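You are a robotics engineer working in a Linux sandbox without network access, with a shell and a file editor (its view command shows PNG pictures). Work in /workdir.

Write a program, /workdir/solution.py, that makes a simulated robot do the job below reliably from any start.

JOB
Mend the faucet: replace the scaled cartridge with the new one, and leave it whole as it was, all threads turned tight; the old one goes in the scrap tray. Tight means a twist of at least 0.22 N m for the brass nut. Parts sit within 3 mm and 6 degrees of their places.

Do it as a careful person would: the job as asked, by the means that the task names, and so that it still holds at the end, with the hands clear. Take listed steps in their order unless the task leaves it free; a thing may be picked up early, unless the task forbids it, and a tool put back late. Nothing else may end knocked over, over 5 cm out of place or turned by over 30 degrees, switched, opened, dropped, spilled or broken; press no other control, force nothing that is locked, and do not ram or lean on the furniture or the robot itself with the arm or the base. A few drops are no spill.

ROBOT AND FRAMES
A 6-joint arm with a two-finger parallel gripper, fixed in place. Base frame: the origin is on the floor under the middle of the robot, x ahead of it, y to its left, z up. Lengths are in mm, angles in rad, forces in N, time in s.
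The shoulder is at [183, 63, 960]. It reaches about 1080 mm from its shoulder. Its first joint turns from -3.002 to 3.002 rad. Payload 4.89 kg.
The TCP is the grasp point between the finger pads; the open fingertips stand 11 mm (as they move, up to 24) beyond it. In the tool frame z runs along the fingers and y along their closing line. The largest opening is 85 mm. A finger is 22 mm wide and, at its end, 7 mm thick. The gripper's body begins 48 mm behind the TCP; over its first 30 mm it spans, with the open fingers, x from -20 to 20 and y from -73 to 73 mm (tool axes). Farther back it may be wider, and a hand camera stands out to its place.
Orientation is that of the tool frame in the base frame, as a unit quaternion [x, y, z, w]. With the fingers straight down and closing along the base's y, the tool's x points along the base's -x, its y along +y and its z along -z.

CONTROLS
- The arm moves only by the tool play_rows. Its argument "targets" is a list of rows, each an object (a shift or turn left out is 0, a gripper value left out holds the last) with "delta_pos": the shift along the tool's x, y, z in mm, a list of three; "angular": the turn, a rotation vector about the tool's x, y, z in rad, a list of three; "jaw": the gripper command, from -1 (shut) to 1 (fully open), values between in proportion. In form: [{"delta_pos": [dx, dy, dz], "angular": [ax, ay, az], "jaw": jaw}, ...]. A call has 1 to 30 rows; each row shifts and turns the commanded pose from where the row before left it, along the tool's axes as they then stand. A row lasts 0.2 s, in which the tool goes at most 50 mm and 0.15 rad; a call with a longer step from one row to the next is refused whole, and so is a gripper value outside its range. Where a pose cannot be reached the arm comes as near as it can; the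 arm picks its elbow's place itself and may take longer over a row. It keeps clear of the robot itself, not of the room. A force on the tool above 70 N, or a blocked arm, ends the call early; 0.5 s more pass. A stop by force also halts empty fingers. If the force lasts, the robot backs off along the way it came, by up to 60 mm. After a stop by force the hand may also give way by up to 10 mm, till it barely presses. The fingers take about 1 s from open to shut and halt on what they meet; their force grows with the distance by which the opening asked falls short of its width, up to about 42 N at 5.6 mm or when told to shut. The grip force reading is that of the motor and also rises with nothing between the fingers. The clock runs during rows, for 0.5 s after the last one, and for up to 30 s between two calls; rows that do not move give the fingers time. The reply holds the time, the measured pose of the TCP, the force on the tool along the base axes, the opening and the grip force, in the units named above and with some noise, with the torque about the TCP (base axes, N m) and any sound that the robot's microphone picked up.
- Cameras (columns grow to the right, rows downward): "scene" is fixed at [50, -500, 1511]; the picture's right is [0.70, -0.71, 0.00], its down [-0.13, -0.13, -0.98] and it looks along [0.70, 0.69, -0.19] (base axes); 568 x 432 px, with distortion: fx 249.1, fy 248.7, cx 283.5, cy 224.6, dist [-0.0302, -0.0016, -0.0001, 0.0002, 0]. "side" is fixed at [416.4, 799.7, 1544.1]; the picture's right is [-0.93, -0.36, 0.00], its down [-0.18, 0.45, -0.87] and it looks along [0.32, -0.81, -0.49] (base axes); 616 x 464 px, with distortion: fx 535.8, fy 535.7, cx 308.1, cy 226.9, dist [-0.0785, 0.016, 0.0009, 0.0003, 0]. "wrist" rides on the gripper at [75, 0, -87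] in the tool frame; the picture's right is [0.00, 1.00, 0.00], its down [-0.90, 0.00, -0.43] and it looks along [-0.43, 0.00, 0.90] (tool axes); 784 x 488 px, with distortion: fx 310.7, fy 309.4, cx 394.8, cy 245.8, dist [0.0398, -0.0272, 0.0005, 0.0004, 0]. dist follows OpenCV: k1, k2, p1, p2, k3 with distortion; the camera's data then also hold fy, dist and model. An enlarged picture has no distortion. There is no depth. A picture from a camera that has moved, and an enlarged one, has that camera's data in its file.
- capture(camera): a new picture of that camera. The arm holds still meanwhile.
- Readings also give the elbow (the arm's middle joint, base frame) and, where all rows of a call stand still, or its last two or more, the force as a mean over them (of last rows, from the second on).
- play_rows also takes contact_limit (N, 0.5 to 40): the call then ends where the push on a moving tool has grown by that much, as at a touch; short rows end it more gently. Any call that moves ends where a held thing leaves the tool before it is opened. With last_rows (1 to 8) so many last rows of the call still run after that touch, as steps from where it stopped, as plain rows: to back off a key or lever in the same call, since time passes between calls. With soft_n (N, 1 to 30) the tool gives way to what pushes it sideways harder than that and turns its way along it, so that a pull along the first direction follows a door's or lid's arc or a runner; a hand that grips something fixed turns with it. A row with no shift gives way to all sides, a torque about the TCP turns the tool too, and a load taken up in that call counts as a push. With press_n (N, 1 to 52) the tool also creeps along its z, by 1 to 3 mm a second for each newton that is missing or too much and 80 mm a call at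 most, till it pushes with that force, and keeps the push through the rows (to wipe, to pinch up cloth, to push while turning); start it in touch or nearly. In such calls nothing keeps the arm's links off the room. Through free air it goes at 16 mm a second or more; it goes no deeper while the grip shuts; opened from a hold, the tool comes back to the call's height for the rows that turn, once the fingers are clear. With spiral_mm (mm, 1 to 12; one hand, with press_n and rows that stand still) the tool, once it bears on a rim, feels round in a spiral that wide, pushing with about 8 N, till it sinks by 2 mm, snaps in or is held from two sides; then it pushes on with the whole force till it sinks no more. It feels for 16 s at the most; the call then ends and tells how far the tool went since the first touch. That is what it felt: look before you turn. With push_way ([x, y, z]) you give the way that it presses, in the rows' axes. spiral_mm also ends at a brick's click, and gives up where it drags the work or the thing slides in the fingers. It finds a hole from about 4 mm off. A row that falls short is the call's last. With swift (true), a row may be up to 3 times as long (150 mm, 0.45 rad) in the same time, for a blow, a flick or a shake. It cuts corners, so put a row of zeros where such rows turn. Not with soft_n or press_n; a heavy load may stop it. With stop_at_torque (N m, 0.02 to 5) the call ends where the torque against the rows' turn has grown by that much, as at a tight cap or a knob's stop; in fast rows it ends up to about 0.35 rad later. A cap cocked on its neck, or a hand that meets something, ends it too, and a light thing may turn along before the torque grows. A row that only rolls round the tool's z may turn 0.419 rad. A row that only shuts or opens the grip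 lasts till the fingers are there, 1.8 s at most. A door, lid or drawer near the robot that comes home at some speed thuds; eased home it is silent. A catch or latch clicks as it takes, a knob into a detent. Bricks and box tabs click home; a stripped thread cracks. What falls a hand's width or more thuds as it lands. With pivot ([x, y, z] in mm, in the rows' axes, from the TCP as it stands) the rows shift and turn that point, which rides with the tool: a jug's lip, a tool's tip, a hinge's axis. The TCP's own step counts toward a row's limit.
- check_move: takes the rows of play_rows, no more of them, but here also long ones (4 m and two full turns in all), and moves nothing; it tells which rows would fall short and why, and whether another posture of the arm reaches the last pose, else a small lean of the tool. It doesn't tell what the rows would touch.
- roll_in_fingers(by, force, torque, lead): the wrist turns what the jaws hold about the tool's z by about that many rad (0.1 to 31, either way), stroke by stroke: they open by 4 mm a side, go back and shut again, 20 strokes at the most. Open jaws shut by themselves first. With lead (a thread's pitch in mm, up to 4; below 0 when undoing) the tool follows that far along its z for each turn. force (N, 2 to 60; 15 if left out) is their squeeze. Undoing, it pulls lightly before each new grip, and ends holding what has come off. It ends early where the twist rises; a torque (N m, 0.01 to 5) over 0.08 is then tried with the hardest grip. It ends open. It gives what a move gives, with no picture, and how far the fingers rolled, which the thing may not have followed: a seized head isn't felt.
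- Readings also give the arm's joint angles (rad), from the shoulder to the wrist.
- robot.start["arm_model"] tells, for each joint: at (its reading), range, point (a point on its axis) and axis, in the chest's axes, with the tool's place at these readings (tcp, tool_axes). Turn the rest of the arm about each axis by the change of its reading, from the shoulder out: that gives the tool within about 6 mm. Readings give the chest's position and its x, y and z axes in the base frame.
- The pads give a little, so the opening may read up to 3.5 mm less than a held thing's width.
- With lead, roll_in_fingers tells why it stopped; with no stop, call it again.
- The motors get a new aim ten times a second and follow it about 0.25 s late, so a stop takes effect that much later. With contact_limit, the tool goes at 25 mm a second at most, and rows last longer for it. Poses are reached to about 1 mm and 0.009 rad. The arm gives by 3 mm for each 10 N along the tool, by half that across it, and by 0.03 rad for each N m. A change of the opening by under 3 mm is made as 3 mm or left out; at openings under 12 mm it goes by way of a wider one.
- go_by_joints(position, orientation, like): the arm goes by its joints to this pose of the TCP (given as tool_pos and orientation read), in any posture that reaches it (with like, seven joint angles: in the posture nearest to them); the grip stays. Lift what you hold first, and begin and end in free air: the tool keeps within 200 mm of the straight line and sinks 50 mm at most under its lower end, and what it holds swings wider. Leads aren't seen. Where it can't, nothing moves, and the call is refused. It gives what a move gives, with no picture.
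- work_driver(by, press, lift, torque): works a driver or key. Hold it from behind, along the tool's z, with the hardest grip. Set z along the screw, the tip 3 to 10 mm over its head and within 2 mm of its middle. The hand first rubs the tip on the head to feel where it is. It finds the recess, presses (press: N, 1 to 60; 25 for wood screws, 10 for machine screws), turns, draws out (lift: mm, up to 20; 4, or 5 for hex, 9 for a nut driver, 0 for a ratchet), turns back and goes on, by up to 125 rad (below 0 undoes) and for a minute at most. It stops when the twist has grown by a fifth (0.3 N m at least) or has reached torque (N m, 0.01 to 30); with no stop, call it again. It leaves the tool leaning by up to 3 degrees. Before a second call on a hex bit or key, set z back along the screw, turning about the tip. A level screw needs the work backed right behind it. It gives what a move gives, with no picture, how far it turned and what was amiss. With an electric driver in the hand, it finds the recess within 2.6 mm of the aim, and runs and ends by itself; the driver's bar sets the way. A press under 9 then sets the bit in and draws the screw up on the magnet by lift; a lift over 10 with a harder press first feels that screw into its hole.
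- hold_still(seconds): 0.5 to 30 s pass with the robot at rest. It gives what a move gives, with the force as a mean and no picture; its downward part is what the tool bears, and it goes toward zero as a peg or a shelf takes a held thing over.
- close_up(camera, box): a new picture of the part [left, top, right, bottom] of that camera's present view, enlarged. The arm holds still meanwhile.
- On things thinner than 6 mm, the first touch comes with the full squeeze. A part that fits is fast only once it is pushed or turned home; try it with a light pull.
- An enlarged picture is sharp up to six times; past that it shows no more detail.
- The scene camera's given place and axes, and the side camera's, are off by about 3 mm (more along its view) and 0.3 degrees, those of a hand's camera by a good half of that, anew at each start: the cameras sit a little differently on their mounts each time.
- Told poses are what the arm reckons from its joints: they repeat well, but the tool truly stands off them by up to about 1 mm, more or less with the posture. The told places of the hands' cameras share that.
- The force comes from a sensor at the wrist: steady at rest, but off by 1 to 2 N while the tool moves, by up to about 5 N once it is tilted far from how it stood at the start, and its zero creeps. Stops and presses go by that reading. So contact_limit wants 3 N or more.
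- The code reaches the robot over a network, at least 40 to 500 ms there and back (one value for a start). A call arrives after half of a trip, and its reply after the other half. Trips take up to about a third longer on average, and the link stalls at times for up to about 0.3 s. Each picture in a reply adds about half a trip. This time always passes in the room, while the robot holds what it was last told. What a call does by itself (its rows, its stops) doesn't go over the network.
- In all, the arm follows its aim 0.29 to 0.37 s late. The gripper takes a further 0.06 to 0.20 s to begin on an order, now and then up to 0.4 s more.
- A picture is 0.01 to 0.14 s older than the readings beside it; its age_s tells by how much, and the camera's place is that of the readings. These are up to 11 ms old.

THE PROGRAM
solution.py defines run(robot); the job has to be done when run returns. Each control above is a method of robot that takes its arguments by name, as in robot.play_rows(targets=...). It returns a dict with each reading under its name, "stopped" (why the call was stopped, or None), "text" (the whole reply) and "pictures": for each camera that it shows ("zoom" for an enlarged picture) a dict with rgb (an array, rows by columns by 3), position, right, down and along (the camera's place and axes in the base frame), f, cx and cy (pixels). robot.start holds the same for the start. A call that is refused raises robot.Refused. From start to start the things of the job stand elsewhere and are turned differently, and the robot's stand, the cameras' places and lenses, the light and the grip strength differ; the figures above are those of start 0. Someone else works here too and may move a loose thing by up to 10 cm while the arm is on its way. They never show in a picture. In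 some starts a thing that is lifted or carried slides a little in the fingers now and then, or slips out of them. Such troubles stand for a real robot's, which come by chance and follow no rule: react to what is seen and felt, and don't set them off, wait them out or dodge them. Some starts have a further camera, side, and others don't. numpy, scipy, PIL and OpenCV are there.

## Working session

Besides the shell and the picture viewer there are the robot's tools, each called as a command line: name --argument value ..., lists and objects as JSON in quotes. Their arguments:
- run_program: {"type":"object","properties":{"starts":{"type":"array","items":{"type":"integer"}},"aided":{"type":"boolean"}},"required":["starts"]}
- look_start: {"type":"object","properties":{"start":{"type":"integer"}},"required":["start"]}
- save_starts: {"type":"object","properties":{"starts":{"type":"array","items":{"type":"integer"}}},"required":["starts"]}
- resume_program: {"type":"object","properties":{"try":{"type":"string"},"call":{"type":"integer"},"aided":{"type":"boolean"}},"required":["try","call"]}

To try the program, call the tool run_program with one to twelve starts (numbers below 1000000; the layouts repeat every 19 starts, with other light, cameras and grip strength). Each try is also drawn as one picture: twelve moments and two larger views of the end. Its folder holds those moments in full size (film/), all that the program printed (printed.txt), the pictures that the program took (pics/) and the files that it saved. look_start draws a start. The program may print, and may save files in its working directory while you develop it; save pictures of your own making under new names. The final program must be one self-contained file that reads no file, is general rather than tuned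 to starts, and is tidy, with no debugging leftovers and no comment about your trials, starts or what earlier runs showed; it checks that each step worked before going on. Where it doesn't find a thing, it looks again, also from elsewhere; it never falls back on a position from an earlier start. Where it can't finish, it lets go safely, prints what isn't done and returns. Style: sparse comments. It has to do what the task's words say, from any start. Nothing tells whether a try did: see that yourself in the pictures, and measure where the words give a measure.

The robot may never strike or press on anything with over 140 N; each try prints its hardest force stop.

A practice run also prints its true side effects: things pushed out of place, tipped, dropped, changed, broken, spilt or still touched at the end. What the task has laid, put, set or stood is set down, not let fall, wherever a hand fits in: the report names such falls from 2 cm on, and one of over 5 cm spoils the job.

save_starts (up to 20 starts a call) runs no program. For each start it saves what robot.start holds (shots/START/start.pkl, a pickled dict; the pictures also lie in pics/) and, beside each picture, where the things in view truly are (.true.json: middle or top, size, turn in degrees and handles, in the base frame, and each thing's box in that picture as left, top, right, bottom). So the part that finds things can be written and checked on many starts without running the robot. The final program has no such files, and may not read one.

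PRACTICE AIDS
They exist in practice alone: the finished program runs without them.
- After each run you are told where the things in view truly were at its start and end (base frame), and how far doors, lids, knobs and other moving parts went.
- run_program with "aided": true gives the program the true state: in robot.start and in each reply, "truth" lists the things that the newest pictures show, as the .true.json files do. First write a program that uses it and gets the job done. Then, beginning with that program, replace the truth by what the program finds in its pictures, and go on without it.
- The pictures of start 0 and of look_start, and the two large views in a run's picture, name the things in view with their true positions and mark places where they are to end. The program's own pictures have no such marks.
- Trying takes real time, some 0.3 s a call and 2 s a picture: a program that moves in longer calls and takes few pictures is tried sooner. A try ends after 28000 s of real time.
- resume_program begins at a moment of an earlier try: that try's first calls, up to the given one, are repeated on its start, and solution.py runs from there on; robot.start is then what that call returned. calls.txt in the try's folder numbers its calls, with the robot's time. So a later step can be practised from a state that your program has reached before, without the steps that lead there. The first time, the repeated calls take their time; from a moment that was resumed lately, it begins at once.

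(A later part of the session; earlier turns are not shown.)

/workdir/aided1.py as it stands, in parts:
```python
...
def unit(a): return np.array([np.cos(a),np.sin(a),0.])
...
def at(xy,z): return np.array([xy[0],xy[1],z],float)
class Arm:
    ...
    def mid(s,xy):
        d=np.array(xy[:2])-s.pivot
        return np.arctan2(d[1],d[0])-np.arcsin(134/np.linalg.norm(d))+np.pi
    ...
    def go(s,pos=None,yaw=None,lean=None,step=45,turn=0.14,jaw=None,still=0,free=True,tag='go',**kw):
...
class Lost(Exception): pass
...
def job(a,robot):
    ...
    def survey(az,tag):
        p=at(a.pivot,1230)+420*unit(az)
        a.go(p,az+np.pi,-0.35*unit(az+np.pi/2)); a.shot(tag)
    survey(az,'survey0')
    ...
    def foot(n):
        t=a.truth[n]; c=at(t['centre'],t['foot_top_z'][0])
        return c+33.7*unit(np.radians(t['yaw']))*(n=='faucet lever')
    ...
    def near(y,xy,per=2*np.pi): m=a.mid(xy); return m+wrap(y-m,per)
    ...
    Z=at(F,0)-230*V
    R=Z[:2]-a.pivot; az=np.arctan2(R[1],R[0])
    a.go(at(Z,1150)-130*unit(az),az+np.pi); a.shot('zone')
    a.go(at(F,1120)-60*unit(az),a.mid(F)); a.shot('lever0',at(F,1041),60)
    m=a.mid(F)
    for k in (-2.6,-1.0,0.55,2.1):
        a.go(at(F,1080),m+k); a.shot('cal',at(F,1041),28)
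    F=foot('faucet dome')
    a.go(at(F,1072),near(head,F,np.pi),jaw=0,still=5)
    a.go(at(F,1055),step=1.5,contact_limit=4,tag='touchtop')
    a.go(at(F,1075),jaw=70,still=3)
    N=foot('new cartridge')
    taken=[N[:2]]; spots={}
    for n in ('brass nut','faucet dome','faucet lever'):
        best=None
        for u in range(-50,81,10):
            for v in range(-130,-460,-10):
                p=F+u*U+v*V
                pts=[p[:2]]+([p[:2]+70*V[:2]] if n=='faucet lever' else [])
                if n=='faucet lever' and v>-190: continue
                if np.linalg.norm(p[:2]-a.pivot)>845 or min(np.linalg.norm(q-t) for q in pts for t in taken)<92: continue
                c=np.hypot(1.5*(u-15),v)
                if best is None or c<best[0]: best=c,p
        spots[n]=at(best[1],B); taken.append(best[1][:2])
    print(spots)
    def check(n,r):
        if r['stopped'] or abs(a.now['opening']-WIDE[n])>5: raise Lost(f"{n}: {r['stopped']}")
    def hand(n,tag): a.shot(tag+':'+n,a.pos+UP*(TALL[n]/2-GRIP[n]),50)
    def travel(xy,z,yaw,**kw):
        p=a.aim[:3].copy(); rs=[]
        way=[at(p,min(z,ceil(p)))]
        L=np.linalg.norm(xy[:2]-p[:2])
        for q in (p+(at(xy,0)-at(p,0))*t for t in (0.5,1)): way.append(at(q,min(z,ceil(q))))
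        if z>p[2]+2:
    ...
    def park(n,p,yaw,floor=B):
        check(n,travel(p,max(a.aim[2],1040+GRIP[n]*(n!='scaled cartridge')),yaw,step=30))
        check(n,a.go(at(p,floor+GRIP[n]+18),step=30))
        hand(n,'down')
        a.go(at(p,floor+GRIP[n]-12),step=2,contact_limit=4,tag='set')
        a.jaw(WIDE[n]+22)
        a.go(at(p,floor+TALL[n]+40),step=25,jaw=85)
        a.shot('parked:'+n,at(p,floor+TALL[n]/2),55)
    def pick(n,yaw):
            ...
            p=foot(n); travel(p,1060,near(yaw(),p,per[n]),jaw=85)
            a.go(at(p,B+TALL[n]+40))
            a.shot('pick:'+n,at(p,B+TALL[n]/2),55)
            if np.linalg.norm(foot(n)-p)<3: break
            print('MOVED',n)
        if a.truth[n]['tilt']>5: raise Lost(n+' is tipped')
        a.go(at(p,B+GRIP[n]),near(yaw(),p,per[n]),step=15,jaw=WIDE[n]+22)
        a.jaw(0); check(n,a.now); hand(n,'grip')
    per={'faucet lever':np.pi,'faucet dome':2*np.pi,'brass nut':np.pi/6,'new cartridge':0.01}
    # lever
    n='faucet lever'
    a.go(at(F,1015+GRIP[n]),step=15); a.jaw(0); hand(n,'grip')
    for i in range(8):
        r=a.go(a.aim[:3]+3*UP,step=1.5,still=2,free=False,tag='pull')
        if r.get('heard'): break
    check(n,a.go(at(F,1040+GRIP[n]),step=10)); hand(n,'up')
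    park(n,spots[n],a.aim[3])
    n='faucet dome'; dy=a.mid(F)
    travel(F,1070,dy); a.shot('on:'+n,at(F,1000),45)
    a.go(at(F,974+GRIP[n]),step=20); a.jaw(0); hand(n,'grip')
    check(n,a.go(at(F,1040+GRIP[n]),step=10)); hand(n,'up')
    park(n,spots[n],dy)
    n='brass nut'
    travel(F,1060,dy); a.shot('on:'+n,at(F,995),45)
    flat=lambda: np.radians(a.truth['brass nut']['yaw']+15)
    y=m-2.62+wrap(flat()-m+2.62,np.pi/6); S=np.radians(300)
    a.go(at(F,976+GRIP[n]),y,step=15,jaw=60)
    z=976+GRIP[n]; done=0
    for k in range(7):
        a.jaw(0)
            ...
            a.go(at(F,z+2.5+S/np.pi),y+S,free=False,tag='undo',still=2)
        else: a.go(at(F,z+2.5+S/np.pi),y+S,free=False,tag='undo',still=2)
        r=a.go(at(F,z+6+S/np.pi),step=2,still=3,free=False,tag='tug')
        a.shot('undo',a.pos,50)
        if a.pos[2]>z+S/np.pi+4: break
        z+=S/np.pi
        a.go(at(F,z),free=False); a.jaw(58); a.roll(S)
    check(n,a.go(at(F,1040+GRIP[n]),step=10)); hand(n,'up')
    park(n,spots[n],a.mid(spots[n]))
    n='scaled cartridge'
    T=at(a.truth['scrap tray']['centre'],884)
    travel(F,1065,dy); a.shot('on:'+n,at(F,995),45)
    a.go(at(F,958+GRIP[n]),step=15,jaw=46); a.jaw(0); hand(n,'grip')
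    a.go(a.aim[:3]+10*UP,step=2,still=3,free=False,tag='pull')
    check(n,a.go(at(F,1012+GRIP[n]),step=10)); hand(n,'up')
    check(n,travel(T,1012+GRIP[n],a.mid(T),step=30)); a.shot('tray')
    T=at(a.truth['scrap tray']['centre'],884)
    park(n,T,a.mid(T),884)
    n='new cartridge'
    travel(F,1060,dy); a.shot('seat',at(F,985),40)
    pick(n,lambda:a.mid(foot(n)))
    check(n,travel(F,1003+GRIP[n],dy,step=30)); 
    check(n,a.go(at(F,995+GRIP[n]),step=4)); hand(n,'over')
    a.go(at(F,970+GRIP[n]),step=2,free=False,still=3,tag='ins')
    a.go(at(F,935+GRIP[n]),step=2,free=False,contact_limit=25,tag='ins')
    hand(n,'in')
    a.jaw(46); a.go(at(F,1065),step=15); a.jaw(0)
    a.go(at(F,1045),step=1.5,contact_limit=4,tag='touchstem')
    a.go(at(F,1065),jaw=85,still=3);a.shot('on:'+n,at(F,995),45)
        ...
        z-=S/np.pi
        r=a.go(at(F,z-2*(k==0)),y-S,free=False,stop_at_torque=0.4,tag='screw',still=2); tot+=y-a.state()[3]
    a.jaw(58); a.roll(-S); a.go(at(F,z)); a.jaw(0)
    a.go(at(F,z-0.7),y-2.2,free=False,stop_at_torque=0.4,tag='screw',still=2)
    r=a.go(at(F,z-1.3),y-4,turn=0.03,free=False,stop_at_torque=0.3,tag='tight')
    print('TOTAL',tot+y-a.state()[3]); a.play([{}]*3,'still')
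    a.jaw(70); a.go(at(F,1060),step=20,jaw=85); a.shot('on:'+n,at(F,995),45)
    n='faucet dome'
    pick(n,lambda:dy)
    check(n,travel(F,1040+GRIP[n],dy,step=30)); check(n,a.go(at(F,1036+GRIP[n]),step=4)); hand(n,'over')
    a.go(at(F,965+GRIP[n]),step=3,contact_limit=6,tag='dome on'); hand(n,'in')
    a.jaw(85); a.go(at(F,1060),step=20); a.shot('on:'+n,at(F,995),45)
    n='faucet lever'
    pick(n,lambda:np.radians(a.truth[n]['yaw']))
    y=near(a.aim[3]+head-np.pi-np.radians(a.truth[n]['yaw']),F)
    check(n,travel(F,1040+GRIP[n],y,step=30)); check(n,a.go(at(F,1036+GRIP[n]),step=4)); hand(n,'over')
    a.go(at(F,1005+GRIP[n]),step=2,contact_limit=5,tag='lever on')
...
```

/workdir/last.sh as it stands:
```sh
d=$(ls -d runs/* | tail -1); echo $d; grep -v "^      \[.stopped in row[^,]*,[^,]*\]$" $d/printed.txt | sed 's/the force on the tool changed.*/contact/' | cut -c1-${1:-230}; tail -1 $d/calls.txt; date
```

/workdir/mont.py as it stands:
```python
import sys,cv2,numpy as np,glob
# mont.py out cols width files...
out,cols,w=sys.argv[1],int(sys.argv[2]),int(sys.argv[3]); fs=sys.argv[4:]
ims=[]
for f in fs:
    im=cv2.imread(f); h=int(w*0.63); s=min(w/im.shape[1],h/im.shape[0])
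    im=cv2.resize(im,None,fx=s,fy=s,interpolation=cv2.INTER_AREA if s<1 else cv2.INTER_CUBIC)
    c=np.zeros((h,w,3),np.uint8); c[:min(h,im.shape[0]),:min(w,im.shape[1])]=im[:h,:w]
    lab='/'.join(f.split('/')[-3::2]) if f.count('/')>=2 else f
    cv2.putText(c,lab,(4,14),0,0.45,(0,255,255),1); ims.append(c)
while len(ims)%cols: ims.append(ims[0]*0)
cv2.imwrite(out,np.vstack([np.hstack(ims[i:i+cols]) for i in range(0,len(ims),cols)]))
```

View /workdir/my/m.png

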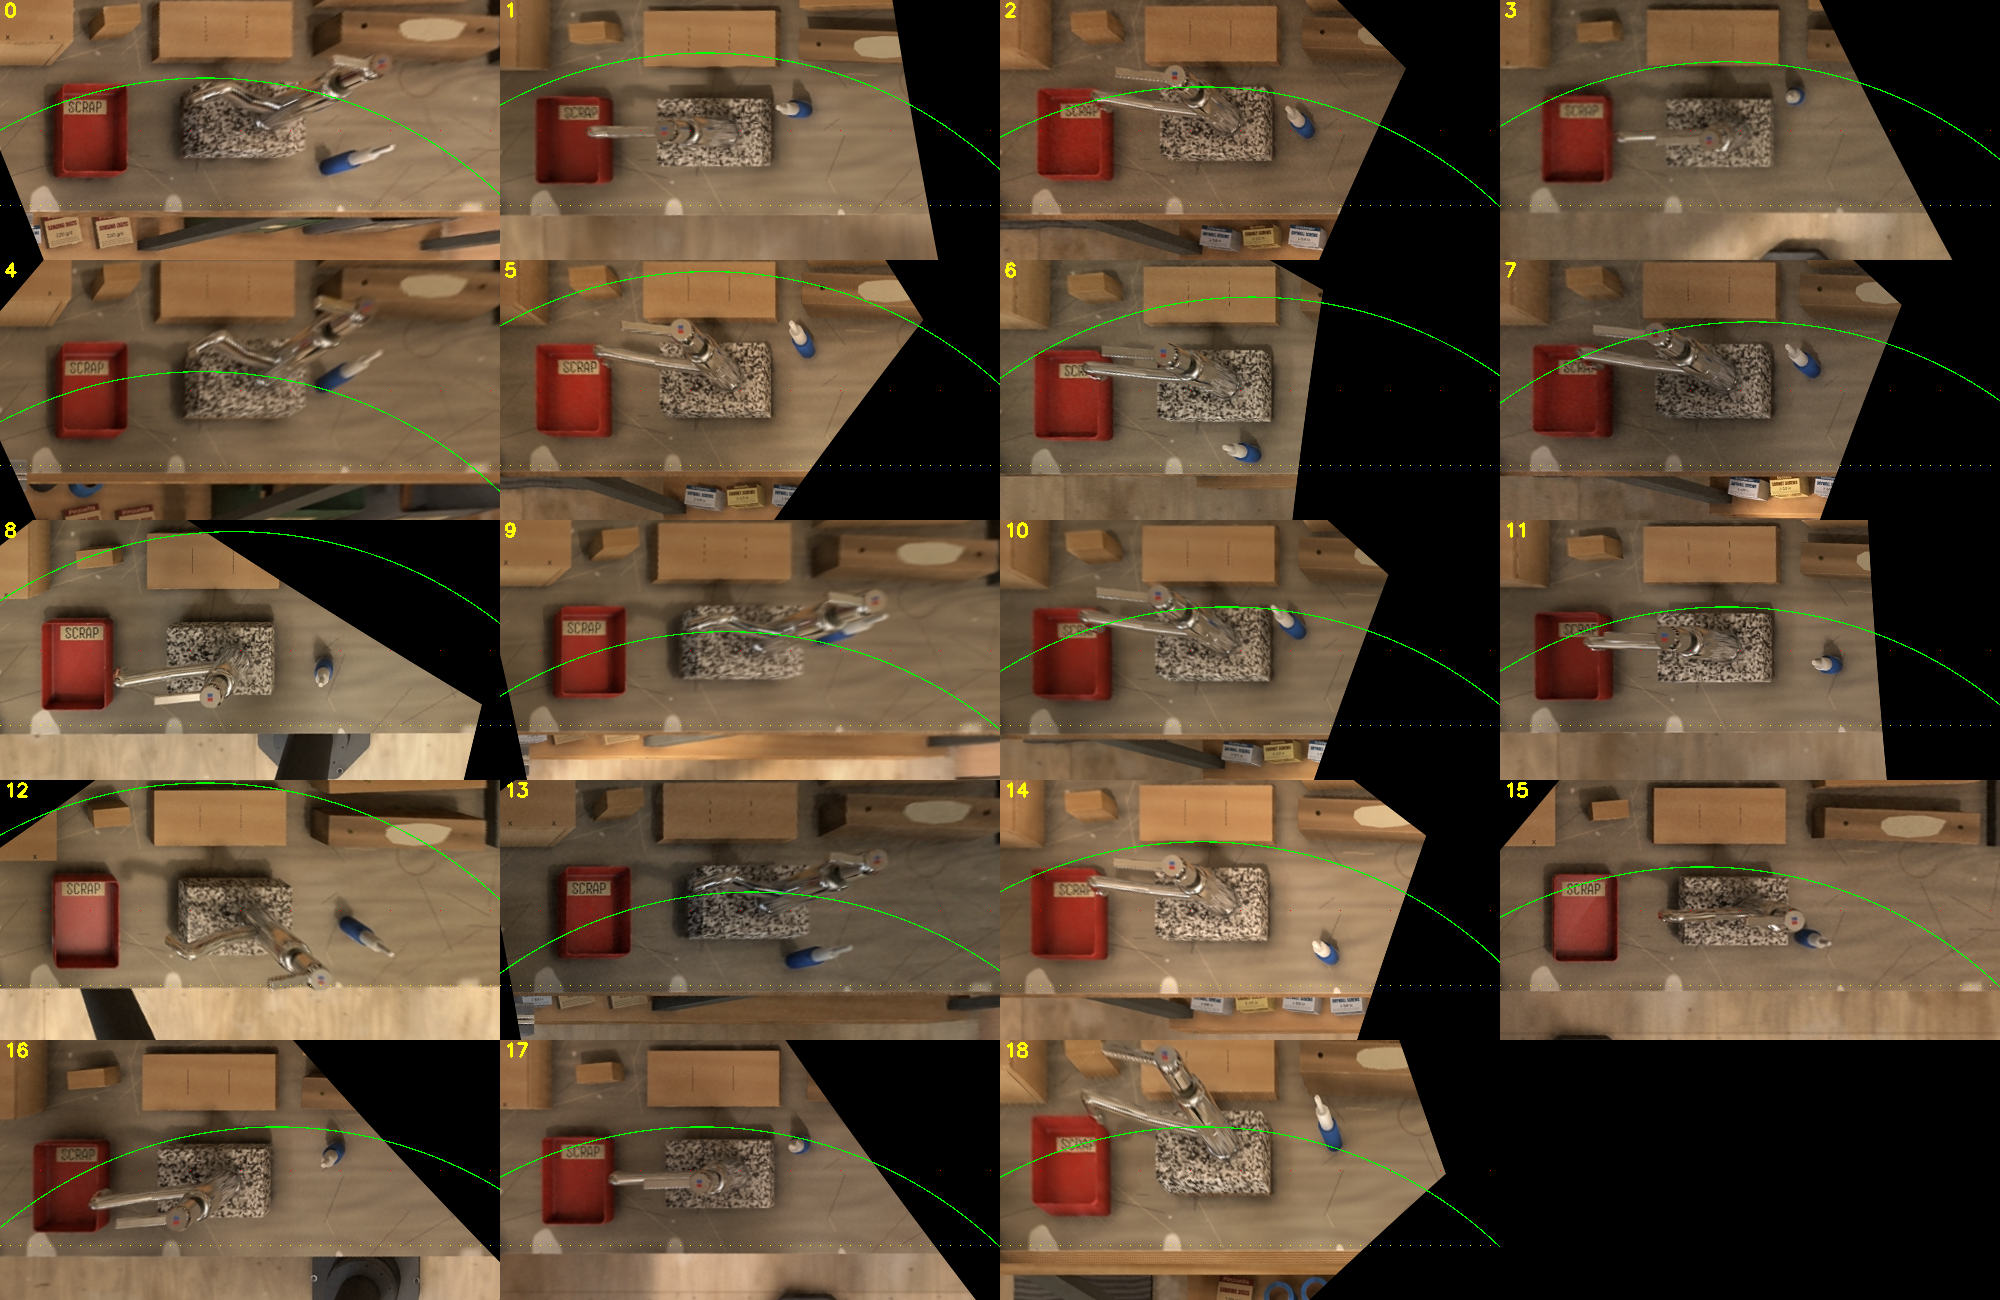

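```bash
cd /workdir && python3 - <<'E'
s=open('aided1.py').read()
s=s.replace("p=at(a.pivot,1230)+420*unit(az)\n        a.go(p,az+np.pi,-0.35*unit(az+np.pi/2))","p=at(a.pivot,1290)+520*unit(az)\n        a.go(p,az+np.pi,-0.3*unit(az+np.pi/2))")
old=s[s.index("    taken=[N[:2]]; spots={}"):s.index("    print(spots)")]
new='''    taken=[N[:2]]; spots={}
    for n in ('faucet lever','brass nut','faucet dome'):
        best=None
        for u in range(-110,71,10):
            for v in range(-130,-460,-10):
                p=F+u*U+v*V
                out=-unit(a.mid(p))[:2]
                pts=[p[:2]]+([p[:2]+60*out] if n=='faucet lever' else [])
                if n=='faucet lever' and u>20: continue
                if np.linalg.norm(p[:2]-a.pivot)>850 or min(np.linalg.norm(q-t) for q in pts for t in taken)<95: continue
                c=np.hypot(1.5*(u+60),v+(330 if n=='faucet lever' else 0))
                if best is None or c<best[0]: best=c,p,pts,(u,v)
        spots[n]=at(best[1],B); taken+=best[2]; print(n,best[3])
'''
s=s.replace(old,new).replace("    print(spots)\n","")
s=s.replace("a.go(at(F,1072),near(head,F,np.pi),jaw=0,still=5)","a.go(at(F,1072),near(head+np.pi,F),jaw=0,still=5)")
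s=s.replace("park(n,spots[n],a.aim[3])","park(n,spots[n],a.mid(spots[n]))")
s=s.replace("per={'faucet lever':np.pi,","per={'faucet lever':2*np.pi,")
s=s.replace("pick(n,lambda:dy)","pick(n,lambda:a.mid(foot(n)))").replace("park(n,spots[n],dy)","park(n,spots[n],a.mid(spots[n]))")
open('aided1.py','w').write(s)
E
cp aided1.py solution.py
```

```text
(no output)
```

run_program --starts '[9]' --aided true

```text
start 9: the program ran to its end; ended at 350 s after 202 calls; force stops 0; side effects: faucet lever on the floor; picture: runs/017_start9/film.png
truly, at the start (base frame, mm): new cartridge middle [795.0, 464.0, 917.0], turned -53.0 degrees; faucet dome middle [661.0, 562.0, 990.0], turned -45.0 degrees; faucet lever middle [637.0, 586.0, 1034.0], turned -45.0 degrees; scaled cartridge middle [661.0, 562.0, 995.0], turned -45.0 degrees; scrap tray top [428.0, 774.0, 884.0], turned 45.0 degrees
truly, at the end (base frame, mm): new cartridge middle [661.0, 562.0, 995.0], turned -43.0 degrees; faucet dome middle [661.0, 561.0, 990.0], turned -45.0 degrees; faucet lever middle [535.0, -758.0, 13.0], turned 101.0 degrees; scaled cartridge middle [427.0, 773.0, 921.0], turned -24.0 degrees; scrap tray top [428.0, 774.0, 884.0], turned 45.0 degrees; right batten screw middle [1058.0, 393.0, 910.0], slid to 22.0 (shut 0.0, open 22.0); salvaged batten middle [983.0, 474.0, 899.0], turned -47.0 degrees; left batten screw middle [908.0, 554.0, 910.0], slid to 22.0 (shut 0.0, open 22.0); right cleat screw middle [1134.0, 483.0, 932.0], slid to 0.0 (shut 0.0, open 22.0); hanging cleat middle [1061.0, 552.0, 899.0], turned -43.0 degrees; kitchen faucet middle [615.0, 608.0, 942.0], turned -46.0 degrees; drawer front middle [1252.0, 247.0, 889.0], turned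 -45.0 degrees
truly, parts that move: left batten screw slides from 0 (shut) to 22 (open) mm: 22 at the start, 22 to 22 on the way, 22 at the end; charged battery gauge button slides from 0 (shut) to 2 (open) mm: -0 at the start, -0 to -0 on the way, -0 at the end; left cleat screw slides from 0 (shut) to 22 (open) mm: 0 at the start, 0 to 0 on the way, 0 at the end; middle cleat screw slides from 0 (shut) to 22 (open) mm: 0 at the start, 0 to 0 on the way, 0 at the end; glue gun trigger slides from 0 (shut) to 12 (open) mm: -0 at the start, -0 to -0 on the way, -0 at the end; vice jaw slides from 0 (shut) to 80 (open) mm: -0 at the start, -0 to -0 on the way, -0 at the end; vice screw bar turns from 0 (shut) to 200 (open) degrees: -0 at the start, -0 to -0 on the way, -0 at the end; glue gun battery gauge button slides from 0 (shut) to 2 (open) mm: -0 at the start, -0 to -0 on the way, -0 at the end
aw=196.6 F=[0.5, 0.0, 0.0] T=[0.01, 0.08, 0.01] op=85.1 gf=0.0 j6=0.002 
go t=319.9 p=[781.2, 357.1, 952.1] yaw=197.1 F=[1.3, -0.1, 0.3] T=[0.01, 0.18, 0.0] op=85.1 gf=0.1 j6=-0.005 
go t=321.6 p=[781.4, 357.1, 905.8] yaw=197.1 F=[0.6, 1.0, -0.4] T=[-0.15, 0.1, 0.02] op=77.1 gf=0.0 j6=-0.005 
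jaw0 t=323.6 p=[781.4, 357.1, 906.0] yaw=196.7 F=[1.2, 1.0, -0.4] T=[-0.16, 0.17, 0.01] op=54.0 gf=39.4 j6=0.002 ['mean force: [0.83, 0.8, -0.2]']
go t=325.7 p=[781.7, 357.5, 1066.4] yaw=196.7 F=[0.6, 0.1, -0.5] T=[-0.01, 0.08, -0.01] op=54.0 gf=38.8 j6=0.002 
go t=327.9 p=[660.6, 562.3, 1065.7] yaw=213.4 F=[0.4, 0.6, -0.5] T=[-0.08, 0.06, 0.0] op=54.0 gf=38.6 j6=0.007 
go t=328.8 p=[660.9, 561.9, 1061.9] yaw=213.4 F=[0.4, -0.2, -0.3] T=[0.04, 0.07, 0.01] op=54.0 gf=38.9 j6=0.007 
     TRUE over:faucet dome faucet dome [660.0, 562.0, 1052.0] -46.0 0 [1036.0, 1068.0] rel [0.7 0.6 9.9]
dome on t=334.3 p=[661.0, 561.9, 1000.2] yaw=213.4 F=[0.8, 0.5, 0.6] T=[-0.1, 0.08, 0.01] op=54.0 gf=38.7 j6=0.007 ['stopped in row 24: the force on the tool changed by as much as was asked; the commanded po']
     TRUE in:faucet dome faucet dome [661.0, 561.0, 990.0] -46.0 0 [974.0, 1006.0] rel [ 0.5 -0.7 10.2]
jaw85 t=335.9 p=[661.1, 561.9, 1000.2] yaw=213.8 F=[0.5, 0.9, -0.4] T=[-0.12, 0.07, 0.01] op=85.1 gf=0.0 j6=-0.002 ['mean force: [0.54, 0.67, -0.17]']
go t=337.2 p=[661.0, 562.1, 1059.6] yaw=213.8 F=[0.7, -0.1, -0.6] T=[0.03, 0.12, -0.01] op=84.7 gf=0.0 j6=-0.002 
go t=339.6 p=[852.8, 287.8, 1058.9] yaw=191.3 F=[0.6, 0.6, -0.8] T=[-0.1, 0.1, 0.02] op=84.7 gf=0.1 j6=-0.009 
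go t=340.9 p=[852.7, 287.8, 946.0] yaw=191.3 F=[0.9, 0.2, 0.9] T=[-0.02, 0.12, 0.01] op=85.1 gf=0.0 j6=-0.009 
go t=342.3 p=[852.4, 287.9, 904.7] yaw=191.4 F=[1.5, 0.3, -0.9] T=[-0.03, 0.23, 0.02] op=61.9 gf=0.1 j6=-0.009 
jaw0 t=343.8 p=[852.4, 287.9, 904.7] yaw=191.4 F=[1.6, 0.2, -0.8] T=[-0.05, 0.23, 0.02] op=40.1 gf=39.8 j6=-0.009 ['mean force: [1.61, 0.02, -0.84]']
go t=345.8 p=[852.8, 288.4, 1064.1] yaw=191.4 F=[0.9, 0.6, -1.4] T=[-0.07, 0.16, -0.01] op=0.0 gf=13.0 j6=-0.009 ['stopped in row 6: the held thing left the tool; the commanded pose is now the measured one']
LOST faucet lever: stopped in row 6: the held thing left the tool; the commanded pose is now the measured one
go t=347.2 p=[852.6, 288.4, 1040.0] yaw=191.3 F=[0.9, 0.6, -0.3] T=[-0.08, 0.13, 0.0] op=85.1 gf=0.1 j6=-0.009 ['heard: thud, thud']
     TRUE lost faucet lever [535.0, -758.0, 13.0] 101.0 174 [-11.0, 37.0] rel [ 517.7 -964.1 1026.2]
```

```bash
cd /workdir && bash last.sh 170 | grep -v "^go t" | cut -c1-170 | sed 's/\[.mean force: /[mf /' | head -150
```

```text
runs/017_start9
     TRUE zone kitchen faucet [615.0, 608.0, 942.0] -45.0 0 [880.0, 1004.0] rel [-40.5 281.7 208. ]
     TRUE lever0 scrap tray [428.0, 774.0, 894.0] 45.0 0 [880.0, 908.0] rel [ 16.2 300.  225.3]
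touchtop t=29.1 p=[660.4, 562.3, 1064.5] yaw=315.1 F=[0.8, 0.1, 0.7] T=[-0.01, 0.11, 0.01] op=0.0 gf=31.9 j6=-1.77 ['stopped in row 8: contact
faucet lever (-60, -330)
brass nut (-70, -130)
faucet dome (-60, -230)
jaw0 t=34.1 p=[661.5, 562.1, 1039.9] yaw=315.1 F=[1.0, -0.8, -0.3] T=[0.12, 0.14, 0.01] op=40.1 gf=38.8 j6=-1.77 [mf [1.11, -0.53, -0.04]']
pull t=35.9 p=[661.5, 562.1, 1039.9] yaw=315.1 F=[-0.4, -1.6, -8.1] T=[0.06, 0.13, 0.0] op=40.1 gf=39.0 j6=-1.77 [mf [0.01, -1.5, -6.99]']
pull t=37.4 p=[661.4, 561.9, 1042.9] yaw=315.1 F=[-1.0, -0.9, -9.8] T=[-0.06, 0.07, 0.01] op=40.1 gf=38.8 j6=-1.77 [mf [-0.94, -0.67, -9.18]', 'heard: pop']
     TRUE up:faucet lever brass nut [661.0, 562.0, 987.0] -45.0 0 [976.0, 999.0] rel [-0.8 -0.  77.6]
     TRUE up:faucet lever faucet lever [637.0, 585.0, 1059.0] -45.0 0 [1040.0, 1078.0] rel [-34.1   0.7   5.6]
     TRUE down:faucet lever faucet lever [885.0, 293.0, 917.0] -169.0 0 [898.0, 936.0] rel [-33.6  -0.3   6. ]
set t=47.3 p=[851.7, 287.2, 904.7] yaw=191.0 F=[1.4, 0.0, 0.4] T=[0.0, 0.19, 0.01] op=40.1 gf=39.3 j6=-0.003 ['stopped in row 12: contact
jaw62 t=48.5 p=[851.7, 287.2, 904.8] yaw=190.9 F=[1.2, 0.0, 0.6] T=[0.0, 0.17, 0.01] op=61.9 gf=0.2 j6=-0.003 [mf [1.09, 0.13, 0.32]']
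     TRUE parked:faucet lever faucet lever [885.0, 294.0, 898.0] -169.0 0 [880.0, 917.0] rel [-34.2   1.9  48.3]
jaw0 t=58.8 p=[660.5, 562.4, 1000.4] yaw=213.7 F=[0.8, 0.1, 0.0] T=[-0.04, 0.1, 0.01] op=54.0 gf=39.2 j6=0.0 [mf [0.61, 0.35, 0.02]']
     TRUE up:faucet dome faucet dome [661.0, 562.0, 1055.0] -45.0 0 [1039.0, 1071.0] rel [-0.1 -0.7 10.7]
     TRUE down:faucet dome faucet dome [781.0, 357.0, 913.0] -62.0 0 [897.0, 929.0] rel [-0.2 -0.2 10.9]
set t=68.1 p=[780.6, 357.5, 906.5] yaw=196.4 F=[1.0, 0.1, 0.9] T=[-0.01, 0.14, 0.0] op=54.0 gf=39.2 j6=0.005 ['stopped in row 12: contact
jaw77 t=69.4 p=[780.6, 357.5, 906.5] yaw=196.4 F=[0.5, 0.4, 0.6] T=[-0.06, 0.08, 0.0] op=77.1 gf=0.1 j6=0.005 [mf [0.61, 0.29, 0.61]']
     TRUE parked:faucet dome faucet dome [781.0, 357.0, 896.0] -62.0 0 [880.0, 912.0] rel [ 0.3  0.5 56.5]
jaw0 t=81.5 p=[660.1, 560.3, 1002.4] yaw=60.0 F=[-6.8, -0.6, 1.4] T=[-0.52, -0.47, 0.19] op=46.4 gf=39.0 j6=2.681 [mf [-2.11, -0.6, 0.21]']
break t=82.7 p=[660.2, 560.3, 1002.4] yaw=61.8 F=[-3.8, -0.7, 0.9] T=[-0.53, -0.49, 0.0] op=46.4 gf=39.5 j6=2.648 [mf [-3.49, -0.48, 0.72]']
break t=84.0 p=[660.2, 560.2, 1002.4] yaw=63.3 F=[-3.0, -0.7, 0.5] T=[-0.43, -0.25, 0.04] op=46.4 gf=39.3 j6=2.62 [mf [-2.93, 0.18, 1.13]']
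break t=85.3 p=[660.3, 560.2, 1002.4] yaw=65.3 F=[-1.8, 0.1, 0.0] T=[0.22, 0.54, -0.05] op=46.4 gf=39.6 j6=2.588 [mf [-3.98, -0.19, 0.6]']
break t=86.6 p=[660.4, 560.2, 1002.4] yaw=67.2 F=[-7.0, 0.3, 1.5] T=[-0.4, -0.08, 0.07] op=46.4 gf=39.1 j6=2.555 [mf [-4.06, -0.5, 0.36]']
break t=87.9 p=[660.4, 560.1, 1002.4] yaw=68.7 F=[3.7, 0.2, -0.4] T=[0.22, 0.41, -0.03] op=46.4 gf=39.4 j6=2.529 [mf [-0.12, 1.13, 0.24]']
break t=90.0 p=[660.5, 560.2, 1002.4] yaw=70.3 F=[1.9, -0.7, -0.2] T=[0.15, 0.28, -0.03] op=46.4 gf=39.3 j6=2.499 [mf [0.35, -0.58, -0.01]']
undo t=96.7 p=[659.6, 562.6, 1004.0] yaw=305.4 F=[1.4, 4.8, -2.2] T=[0.18, -0.07, -0.05] op=46.4 gf=39.7 j6=-1.6 
undo t=99.2 p=[658.6, 561.3, 1004.2] yaw=360.2 F=[-1.4, 1.7, -3.1] T=[-0.38, 0.29, -0.03] op=46.4 gf=38.9 j6=-2.557 [mf [-1.72, 2.26, -2.74]']
tug t=100.8 p=[658.6, 561.3, 1004.3] yaw=360.3 F=[-4.3, -1.0, -8.2] T=[0.37, 0.09, -0.01] op=46.4 gf=39.3 j6=-2.559 [mf [-3.51, -0.42, -8.8]']
     TRUE undo brass nut [661.0, 561.0, 989.0] -105.0 0 [977.0, 1001.0] rel [ 2.5  0.3 15.3]
jaw58 t=103.4 p=[658.7, 561.2, 1004.3] yaw=360.3 F=[0.8, 0.3, 0.2] T=[-0.04, 0.12, -0.01] op=57.6 gf=0.1 j6=-2.56 [mf [0.57, 0.48, 0.18]']
roll t=107.0 p=[660.1, 561.2, 1003.7] yaw=60.0 F=[0.0, 0.7, -0.2] T=[-0.1, 0.01, -0.01] op=57.6 gf=0.1 j6=2.683 
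jaw0 t=109.0 p=[660.6, 560.9, 1003.9] yaw=59.9 F=[1.1, -0.7, 0.5] T=[-0.31, -0.46, 0.0] op=46.4 gf=38.5 j6=2.683 [mf [0.58, 0.15, 0.38]']
undo t=115.7 p=[660.4, 561.4, 1005.2] yaw=297.1 F=[1.6, 3.0, -1.8] T=[-0.01, 0.11, -0.04] op=46.4 gf=39.0 j6=-1.456 
undo t=118.4 p=[660.3, 561.1, 1005.5] yaw=360.1 F=[-0.4, 0.1, -6.3] T=[-0.12, 0.07, 0.0] op=46.4 gf=39.0 j6=-2.555 [mf [-0.25, -0.28, -5.8]']
tug t=120.1 p=[660.3, 561.1, 1005.5] yaw=360.1 F=[-1.2, -1.0, -14.1] T=[-0.04, 0.06, 0.04] op=46.4 gf=39.1 j6=-2.557 [mf [-0.95, -0.74, -13.76]']
     TRUE undo brass nut [661.0, 561.0, 991.0] -165.0 0 [979.0, 1002.0] rel [ 0.8  0.1 14.5]
jaw58 t=122.4 p=[660.5, 561.2, 1004.5] yaw=360.1 F=[0.2, 1.1, -0.5] T=[-0.14, 0.02, 0.03] op=57.6 gf=0.0 j6=-2.557 [mf [0.31, 0.68, -0.94]']
roll t=125.9 p=[660.3, 561.0, 1005.0] yaw=59.7 F=[0.6, 0.3, 0.0] T=[-0.05, 0.1, 0.01] op=57.6 gf=0.1 j6=2.688 
jaw0 t=127.8 p=[660.5, 560.9, 1005.1] yaw=59.7 F=[0.8, 0.5, -0.1] T=[-0.08, 0.1, 0.01] op=46.4 gf=39.0 j6=2.686 [mf [0.74, 0.35, -0.13]']
undo t=134.5 p=[660.5, 561.4, 1006.4] yaw=296.8 F=[1.7, 3.1, -2.0] T=[-0.04, 0.15, -0.04] op=46.4 gf=39.4 j6=-1.452 
undo t=137.2 p=[660.4, 561.1, 1006.8] yaw=359.9 F=[0.1, -0.8, -6.4] T=[0.0, 0.15, 0.01] op=46.4 gf=39.1 j6=-2.552 [mf [0.28, -0.48, -6.27]']
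tug t=138.8 p=[660.4, 561.1, 1006.8] yaw=359.9 F=[-0.8, -1.4, -14.6] T=[0.01, 0.14, 0.04] op=46.4 gf=38.7 j6=-2.553 [mf [-0.33, -1.35, -14.01]']
     TRUE undo brass nut [661.0, 561.0, 992.0] 135.0 0 [981.0, 1004.0] rel [ 0.6  0.1 14.8]
jaw58 t=141.2 p=[660.6, 561.5, 1005.7] yaw=359.9 F=[1.2, 0.4, -0.5] T=[-0.06, 0.18, 0.01] op=57.6 gf=0.0 j6=-2.553 [mf [1.02, 0.07, -0.79]']
roll t=144.6 p=[660.4, 561.3, 1006.0] yaw=59.7 F=[0.6, -0.3, -0.9] T=[0.05, 0.09, 0.01] op=57.6 gf=0.1 j6=2.688 
jaw0 t=146.7 p=[660.6, 560.6, 1006.3] yaw=59.7 F=[0.5, -0.8, -0.5] T=[0.1, 0.06, 0.01] op=46.4 gf=38.7 j6=2.684 [mf [0.71, -0.65, -0.6]']
undo t=153.4 p=[660.2, 561.2, 1009.5] yaw=296.4 F=[-0.3, 0.0, -0.8] T=[0.02, -0.04, 0.01] op=46.4 gf=39.3 j6=-1.445 
undo t=156.1 p=[659.9, 561.2, 1009.8] yaw=359.8 F=[0.3, 0.3, -0.8] T=[-0.04, 0.07, 0.01] op=46.4 gf=39.3 j6=-2.55 [mf [0.74, 0.36, -0.95]']
tug t=157.8 p=[660.2, 561.3, 1013.5] yaw=359.7 F=[0.2, 0.1, -0.6] T=[-0.01, 0.03, 0.0] op=46.4 gf=38.7 j6=-2.548 [mf [0.02, -0.33, -0.4]']
     TRUE undo brass nut [661.0, 561.0, 999.0] 75.0 0 [988.0, 1011.0] rel [ 0.8  0.3 14.5]
     TRUE up:brass nut brass nut [661.0, 560.0, 1051.0] 75.0 0 [1040.0, 1063.0] rel [ 0.7  0.6 14.2]
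     TRUE down:brass nut brass nut [702.0, 420.0, 909.0] -82.0 0 [897.0, 920.0] rel [ 0.2  0.6 14.1]
set t=169.3 p=[702.7, 419.7, 905.7] yaw=202.7 F=[0.8, -0.3, 0.4] T=[0.04, 0.12, 0.02] op=46.4 gf=38.8 j6=0.007 ['stopped in row 11: contact
jaw69 t=170.6 p=[702.7, 419.7, 905.7] yaw=202.7 F=[0.6, -0.1, 0.1] T=[0.02, 0.1, 0.02] op=69.5 gf=0.1 j6=0.007 [mf [0.62, -0.31, 0.16]']
     TRUE parked:brass nut brass nut [702.0, 420.0, 892.0] -82.0 0 [880.0, 903.0] rel [ 0.4 -0.6 50.3]
jaw0 t=180.0 p=[661.4, 562.4, 1019.9] yaw=213.6 F=[0.6, 0.2, 0.1] T=[0.0, 0.11, -0.01] op=23.6 gf=40.3 j6=0.002 [mf [0.95, -0.02, 0.16]']
pull t=182.6 p=[660.9, 562.6, 1029.1] yaw=213.6 F=[-0.3, -0.1, -2.4] T=[0.03, 0.1, -0.02] op=23.6 gf=39.9 j6=0.002 [mf [0.12, -0.03, -3.51]']
     TRUE up:scaled cartridge scaled cartridge [660.0, 561.0, 1049.0] -45.0 0 [1012.0, 1087.0] rel [ 1.  -0.3 25.5]
     TRUE tray scaled cartridge [426.0, 773.0, 1013.0] -23.0 0 [976.0, 1050.0] rel [ 1.4  0.4 24.9]
     TRUE down:scaled cartridge scaled cartridge [427.0, 773.0, 939.0] -23.0 1 [902.0, 976.0] rel [ 1.  -0.3 24.7]
set t=193.6 p=[427.7, 774.2, 945.7] yaw=235.8 F=[0.8, 0.2, 0.5] T=[-0.01, 0.09, 0.02] op=23.6 gf=39.6 j6=-0.003 ['stopped in row 12: contact
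jaw46 t=194.9 p=[427.7, 774.2, 945.7] yaw=235.8 F=[0.6, 0.4, 0.2] T=[-0.05, 0.09, 0.01] op=46.4 gf=0.0 j6=-0.003 [mf [0.66, 0.49, 0.17]']
     TRUE parked:scaled cartridge scaled cartridge [427.0, 773.0, 921.0] -24.0 0 [884.0, 958.0] rel [ 1.4 -0.1 76.1]
jaw0 t=205.8 p=[794.6, 463.8, 941.5] yaw=203.5 F=[1.2, 0.5, 0.4] T=[-0.06, 0.17, 0.0] op=23.6 gf=40.0 j6=-0.002 [mf [0.9, 0.43, 0.38]']
     TRUE over:new cartridge new cartridge [661.0, 563.0, 1032.0] -42.0 0 [995.0, 1069.0] rel [ 0.1  0.4 24.2]
ins t=214.3 p=[661.1, 561.8, 1040.6] yaw=213.7 F=[0.3, -2.0, 14.0] T=[-0.12, 0.22, 0.0] op=23.6 gf=39.5 j6=0.0 [mf [0.29, -1.89, 14.01]']
ins t=218.6 p=[661.0, 561.8, 1019.2] yaw=213.8 F=[-0.6, -0.7, 37.0] T=[-0.01, 0.16, 0.07] op=23.6 gf=40.0 j6=-0.002 
     TRUE in:new cartridge new cartridge [661.0, 562.0, 995.0] -42.0 0 [958.0, 1032.0] rel [ 0.2  0.2 24.2]
jaw46 t=220.8 p=[661.0, 561.8, 1019.2] yaw=213.8 F=[0.6, 0.5, 0.0] T=[-0.08, 0.09, 0.01] op=46.4 gf=0.0 j6=-0.002 [mf [0.99, 0.35, 0.45]']
jaw0 t=224.2 p=[661.6, 562.3, 1065.8] yaw=213.8 F=[0.7, 0.0, -0.5] T=[0.01, 0.11, 0.0] op=0.0 gf=30.6 j6=0.0 [mf [0.94, 0.1, -0.63]']
touchstem t=227.1 p=[661.6, 562.3, 1055.2] yaw=213.8 F=[-0.2, 0.0, -0.5] T=[0.03, -0.02, 0.02] op=0.0 gf=30.5 j6=0.0 ['stopped in row 11: contact
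jaw0 t=235.1 p=[701.8, 420.0, 905.4] yaw=202.8 F=[-0.3, 0.3, 0.1] T=[-0.04, -0.02, 0.01] op=46.4 gf=39.4 j6=0.005 [mf [0.11, -0.03, -0.04]']
     TRUE over:brass nut brass nut [660.0, 562.0, 1048.0] 79.0 0 [1036.0, 1060.0] rel [-0.7 -0.  13.7]
nut on t=247.3 p=[661.2, 561.1, 1013.4] yaw=363.4 F=[1.1, -2.9, 0.5] T=[-0.05, 0.18, 0.0] op=46.4 gf=39.4 j6=-2.615 ['stopped in row 18: contact
     TRUE in:brass nut brass nut [661.0, 561.0, 993.0] 78.0 0 [982.0, 1005.0] rel [-0.3  0.  20.4]
screw t=254.1 p=[660.5, 561.3, 1012.5] yaw=127.4 F=[-2.5, -4.7, 4.3] T=[-0.01, 0.14, 0.03] op=46.4 gf=39.2 j6=1.506 
screw t=256.8 p=[661.0, 561.4, 1012.2] yaw=64.5 F=[-1.1, -4.1, 4.4] T=[-0.07, -0.21, 0.03] op=46.4 gf=39.3 j6=2.604 [mf [-0.74, -3.94, 3.79]']
jaw58 t=258.5 p=[660.9, 561.4, 1012.1] yaw=64.5 F=[0.2, 0.7, 0.3] T=[-0.09, 0.03, -0.02] op=57.6 gf=0.0 j6=2.604 [mf [0.27, 0.29, 0.46]']
roll t=262.0 p=[661.0, 562.5, 1009.8] yaw=364.2 F=[0.3, 0.1, 0.3] T=[-0.01, 0.04, -0.01] op=57.6 gf=0.0 j6=-2.628 
jaw0 t=264.8 p=[661.3, 561.1, 1012.2] yaw=364.4 F=[1.2, -2.1, 0.1] T=[-0.36, 0.13, 0.0] op=46.4 gf=38.9 j6=-2.63 [mf [1.22, -1.46, 0.1]']
screw t=271.5 p=[660.6, 561.5, 1010.8] yaw=127.2 F=[-4.2, -5.5, -0.6] T=[0.09, -0.3, 0.02] op=46.4 gf=39.0 j6=1.508 
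screw t=274.1 p=[660.9, 561.6, 1010.5] yaw=63.9 F=[2.4, -3.9, 0.6] T=[-0.19, -0.1, -0.01] op=46.4 gf=39.2 j6=2.615 [mf [0.53, -3.6, 0.24]']
jaw58 t=275.4 p=[660.9, 562.6, 1011.4] yaw=63.9 F=[0.8, -0.4, 0.3] T=[0.05, 0.12, -0.02] op=57.6 gf=0.1 j6=2.613 [mf [0.95, -1.05, -0.06]']
roll t=278.9 p=[661.0, 562.8, 1011.8] yaw=364.2 F=[0.0, 1.2, 0.1] T=[-0.15, 0.02, 0.0] op=57.6 gf=0.1 j6=-2.628 
jaw0 t=281.7 p=[661.3, 561.1, 1012.3] yaw=364.1 F=[0.8, -2.9, -0.6] T=[-0.03, 0.21, 0.02] op=46.4 gf=39.4 j6=-2.627 [mf [0.4, -2.47, -0.29]']
screw t=288.4 p=[660.6, 561.5, 1011.1] yaw=127.4 F=[-2.4, -2.8, 2.8] T=[-0.21, -0.02, 0.04] op=46.4 gf=38.5 j6=1.504 
screw t=291.0 p=[660.9, 561.6, 1010.7] yaw=63.9 F=[1.9, -2.9, 4.7] T=[0.16, 0.33, -0.03] op=46.4 gf=38.5 j6=2.615 [mf [-0.04, -2.33, 5.01]']
jaw58 t=293.0 p=[660.9, 561.6, 1010.7] yaw=63.9 F=[0.3, 0.2, -0.3] T=[-0.02, 0.09, 0.01] op=58.7 gf=0.1 j6=2.615 [mf [0.56, 0.12, -0.32]']
roll t=296.6 p=[661.3, 562.3, 1008.3] yaw=363.9 F=[1.1, 0.2, -0.4] T=[-0.02, 0.18, 0.0] op=58.7 gf=0.0 j6=-2.621 
jaw0 t=299.6 p=[661.3, 561.4, 1008.5] yaw=363.8 F=[-0.4, -2.7, 1.4] T=[0.17, 0.2, 0.02] op=46.4 gf=39.2 j6=-2.621 [mf [0.56, -2.21, 0.67]']
screw t=303.9 p=[660.7, 560.9, 1007.9] yaw=237.8 F=[-4.5, -6.9, -0.4] T=[-0.17, -0.11, 0.04] op=46.4 gf=39.5 j6=-0.421 [mf [-4.31, -7.36, -0.47]']
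tight t=310.6 p=[660.7, 561.2, 1007.5] yaw=186.4 F=[-2.0, -4.2, -0.5] T=[0.09, 0.36, 0.08] op=46.4 gf=39.1 j6=0.475 
tight t=312.6 p=[660.7, 561.2, 1007.5] yaw=178.1 F=[1.0, -1.9, -0.3] T=[0.43, 0.03, -0.04] op=46.4 gf=39.2 j6=0.62 ['stopped in row 6: the torque grew by the amount asked
TOTAL 18.936969244949477
still t=313.9 p=[660.7, 561.2, 1007.5] yaw=178.1 F=[0.8, -0.4, -0.4] T=[0.14, 0.03, -0.03] op=46.4 gf=39.1 j6=0.62 [mf [0.99, -0.53, 0.1]']
jaw70 t=315.2 p=[660.7, 561.2, 1007.4] yaw=178.1 F=[0.9, -0.4, -0.4] T=[0.06, 0.14, -0.02] op=70.9 gf=0.1 j6=0.62 [mf [0.93, -0.39, -0.36]']
     TRUE on:brass nut brass nut [661.0, 561.0, 987.0] 73.0 0 [976.0, 999.0] rel [-0.1 -1.5 72.6]
jaw0 t=323.6 p=[781.4, 357.1, 906.0] yaw=196.7 F=[1.2, 1.0, -0.4] T=[-0.16, 0.17, 0.01] op=54.0 gf=39.4 j6=0.002 [mf [0.83, 0.8, -0.2]']
     TRUE over:faucet dome faucet dome [660.0, 562.0, 1052.0] -46.0 0 [1036.0, 1068.0] rel [0.7 0.6 9.9]
dome on t=334.3 p=[661.0, 561.9, 1000.2] yaw=213.4 F=[0.8, 0.5, 0.6] T=[-0.1, 0.08, 0.01] op=54.0 gf=38.7 j6=0.007 ['stopped in row 24: contact
     TRUE in:faucet dome faucet dome [661.0, 561.0, 990.0] -46.0 0 [974.0, 1006.0] rel [ 0.5 -0.7 10.2]
jaw85 t=335.9 p=[661.1, 561.9, 1000.2] yaw=213.8 F=[0.5, 0.9, -0.4] T=[-0.12, 0.07, 0.01] op=85.1 gf=0.0 j6=-0.002 [mf [0.54, 0.67, -0.17]']
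jaw0 t=343.8 p=[852.4, 287.9, 904.7] yaw=191.4 F=[1.6, 0.2, -0.8] T=[-0.05, 0.23, 0.02] op=40.1 gf=39.8 j6=-0.009 [mf [1.61, 0.02, -0.84]']
LOST faucet lever: stopped in row 6: the held thing left the tool; the commanded pose is now the measured one
     TRUE lost faucet lever [535.0, -758.0, 13.0] 101.0 174 [-11.0, 37.0] rel [ 517.7 -964.1 1026.2]
202 350.2 s capture
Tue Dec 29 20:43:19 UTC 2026
```

View /workdir/runs/017_start9/film.png

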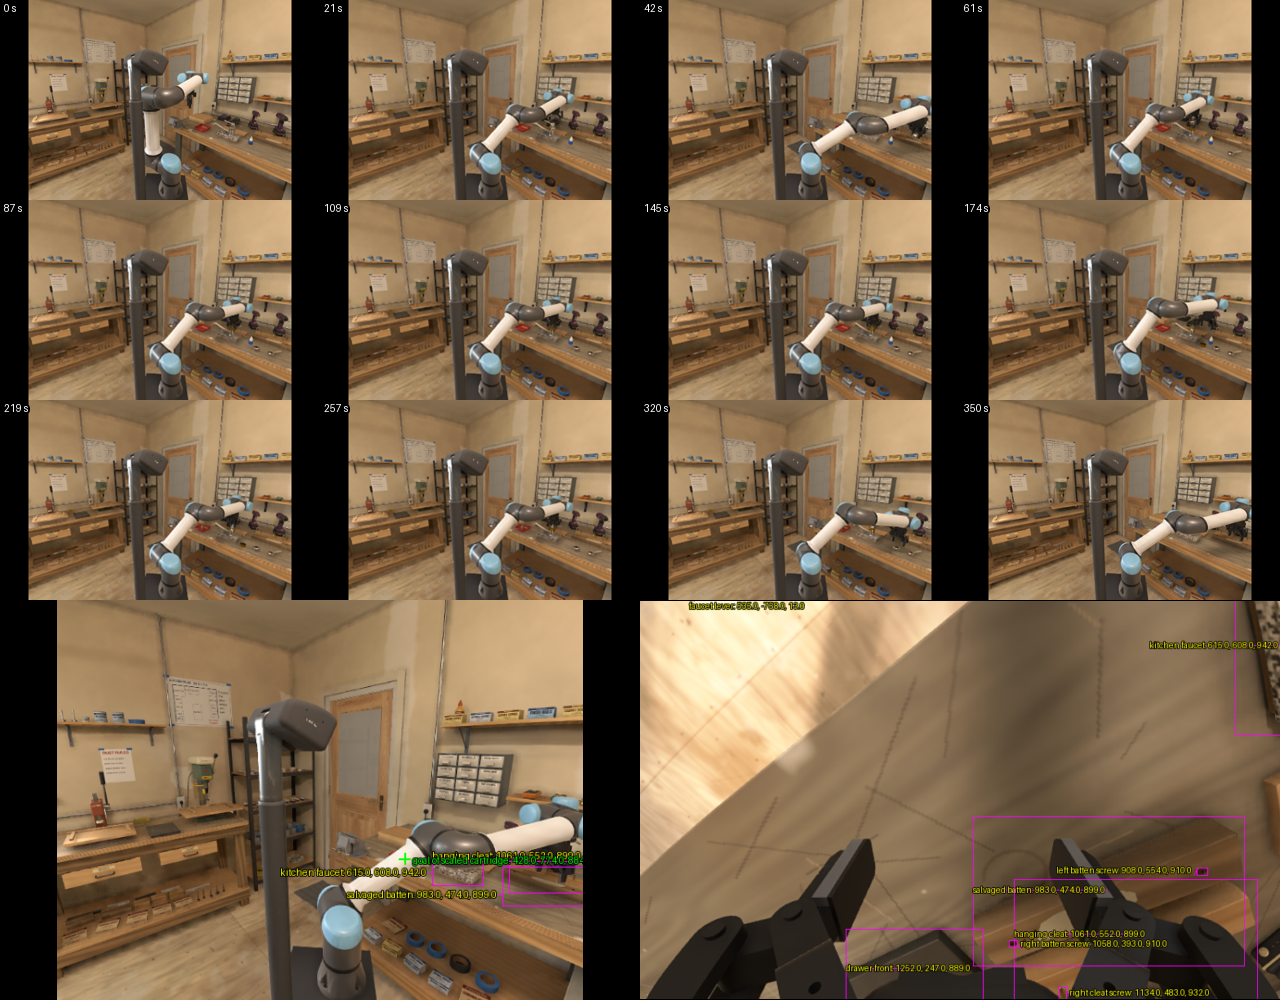

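```bash
cd /workdir && tail -14 runs/017_start9/calls.txt; ls runs/017_start9/pics/*.png | tail -7; python3 mont.py my/m.png 2 700 $(ls runs/017_start9/pics/*.png | tail -5 | head -2)
```

```text
189 337.2 s play_rows
190 337.3 s close_up
191 339.6 s play_rows
192 340.9 s play_rows
193 341.0 s close_up
194 342.3 s play_rows
195 343.8 s play_rows
196 343.9 s close_up
197 345.8 s play_rows
198 347.2 s play_rows
199 347.3 s capture
200 349.9 s hold_still
201 350.0 s capture
202 350.2 s capture
runs/017_start9/pics/222_zoom.png
runs/017_start9/pics/226_zoom.png
runs/017_start9/pics/229_zoom.png
runs/017_start9/pics/232_zoom.png
runs/017_start9/pics/235_wrist.png
runs/017_start9/pics/237_wrist.png
runs/017_start9/pics/238_scene.png
```

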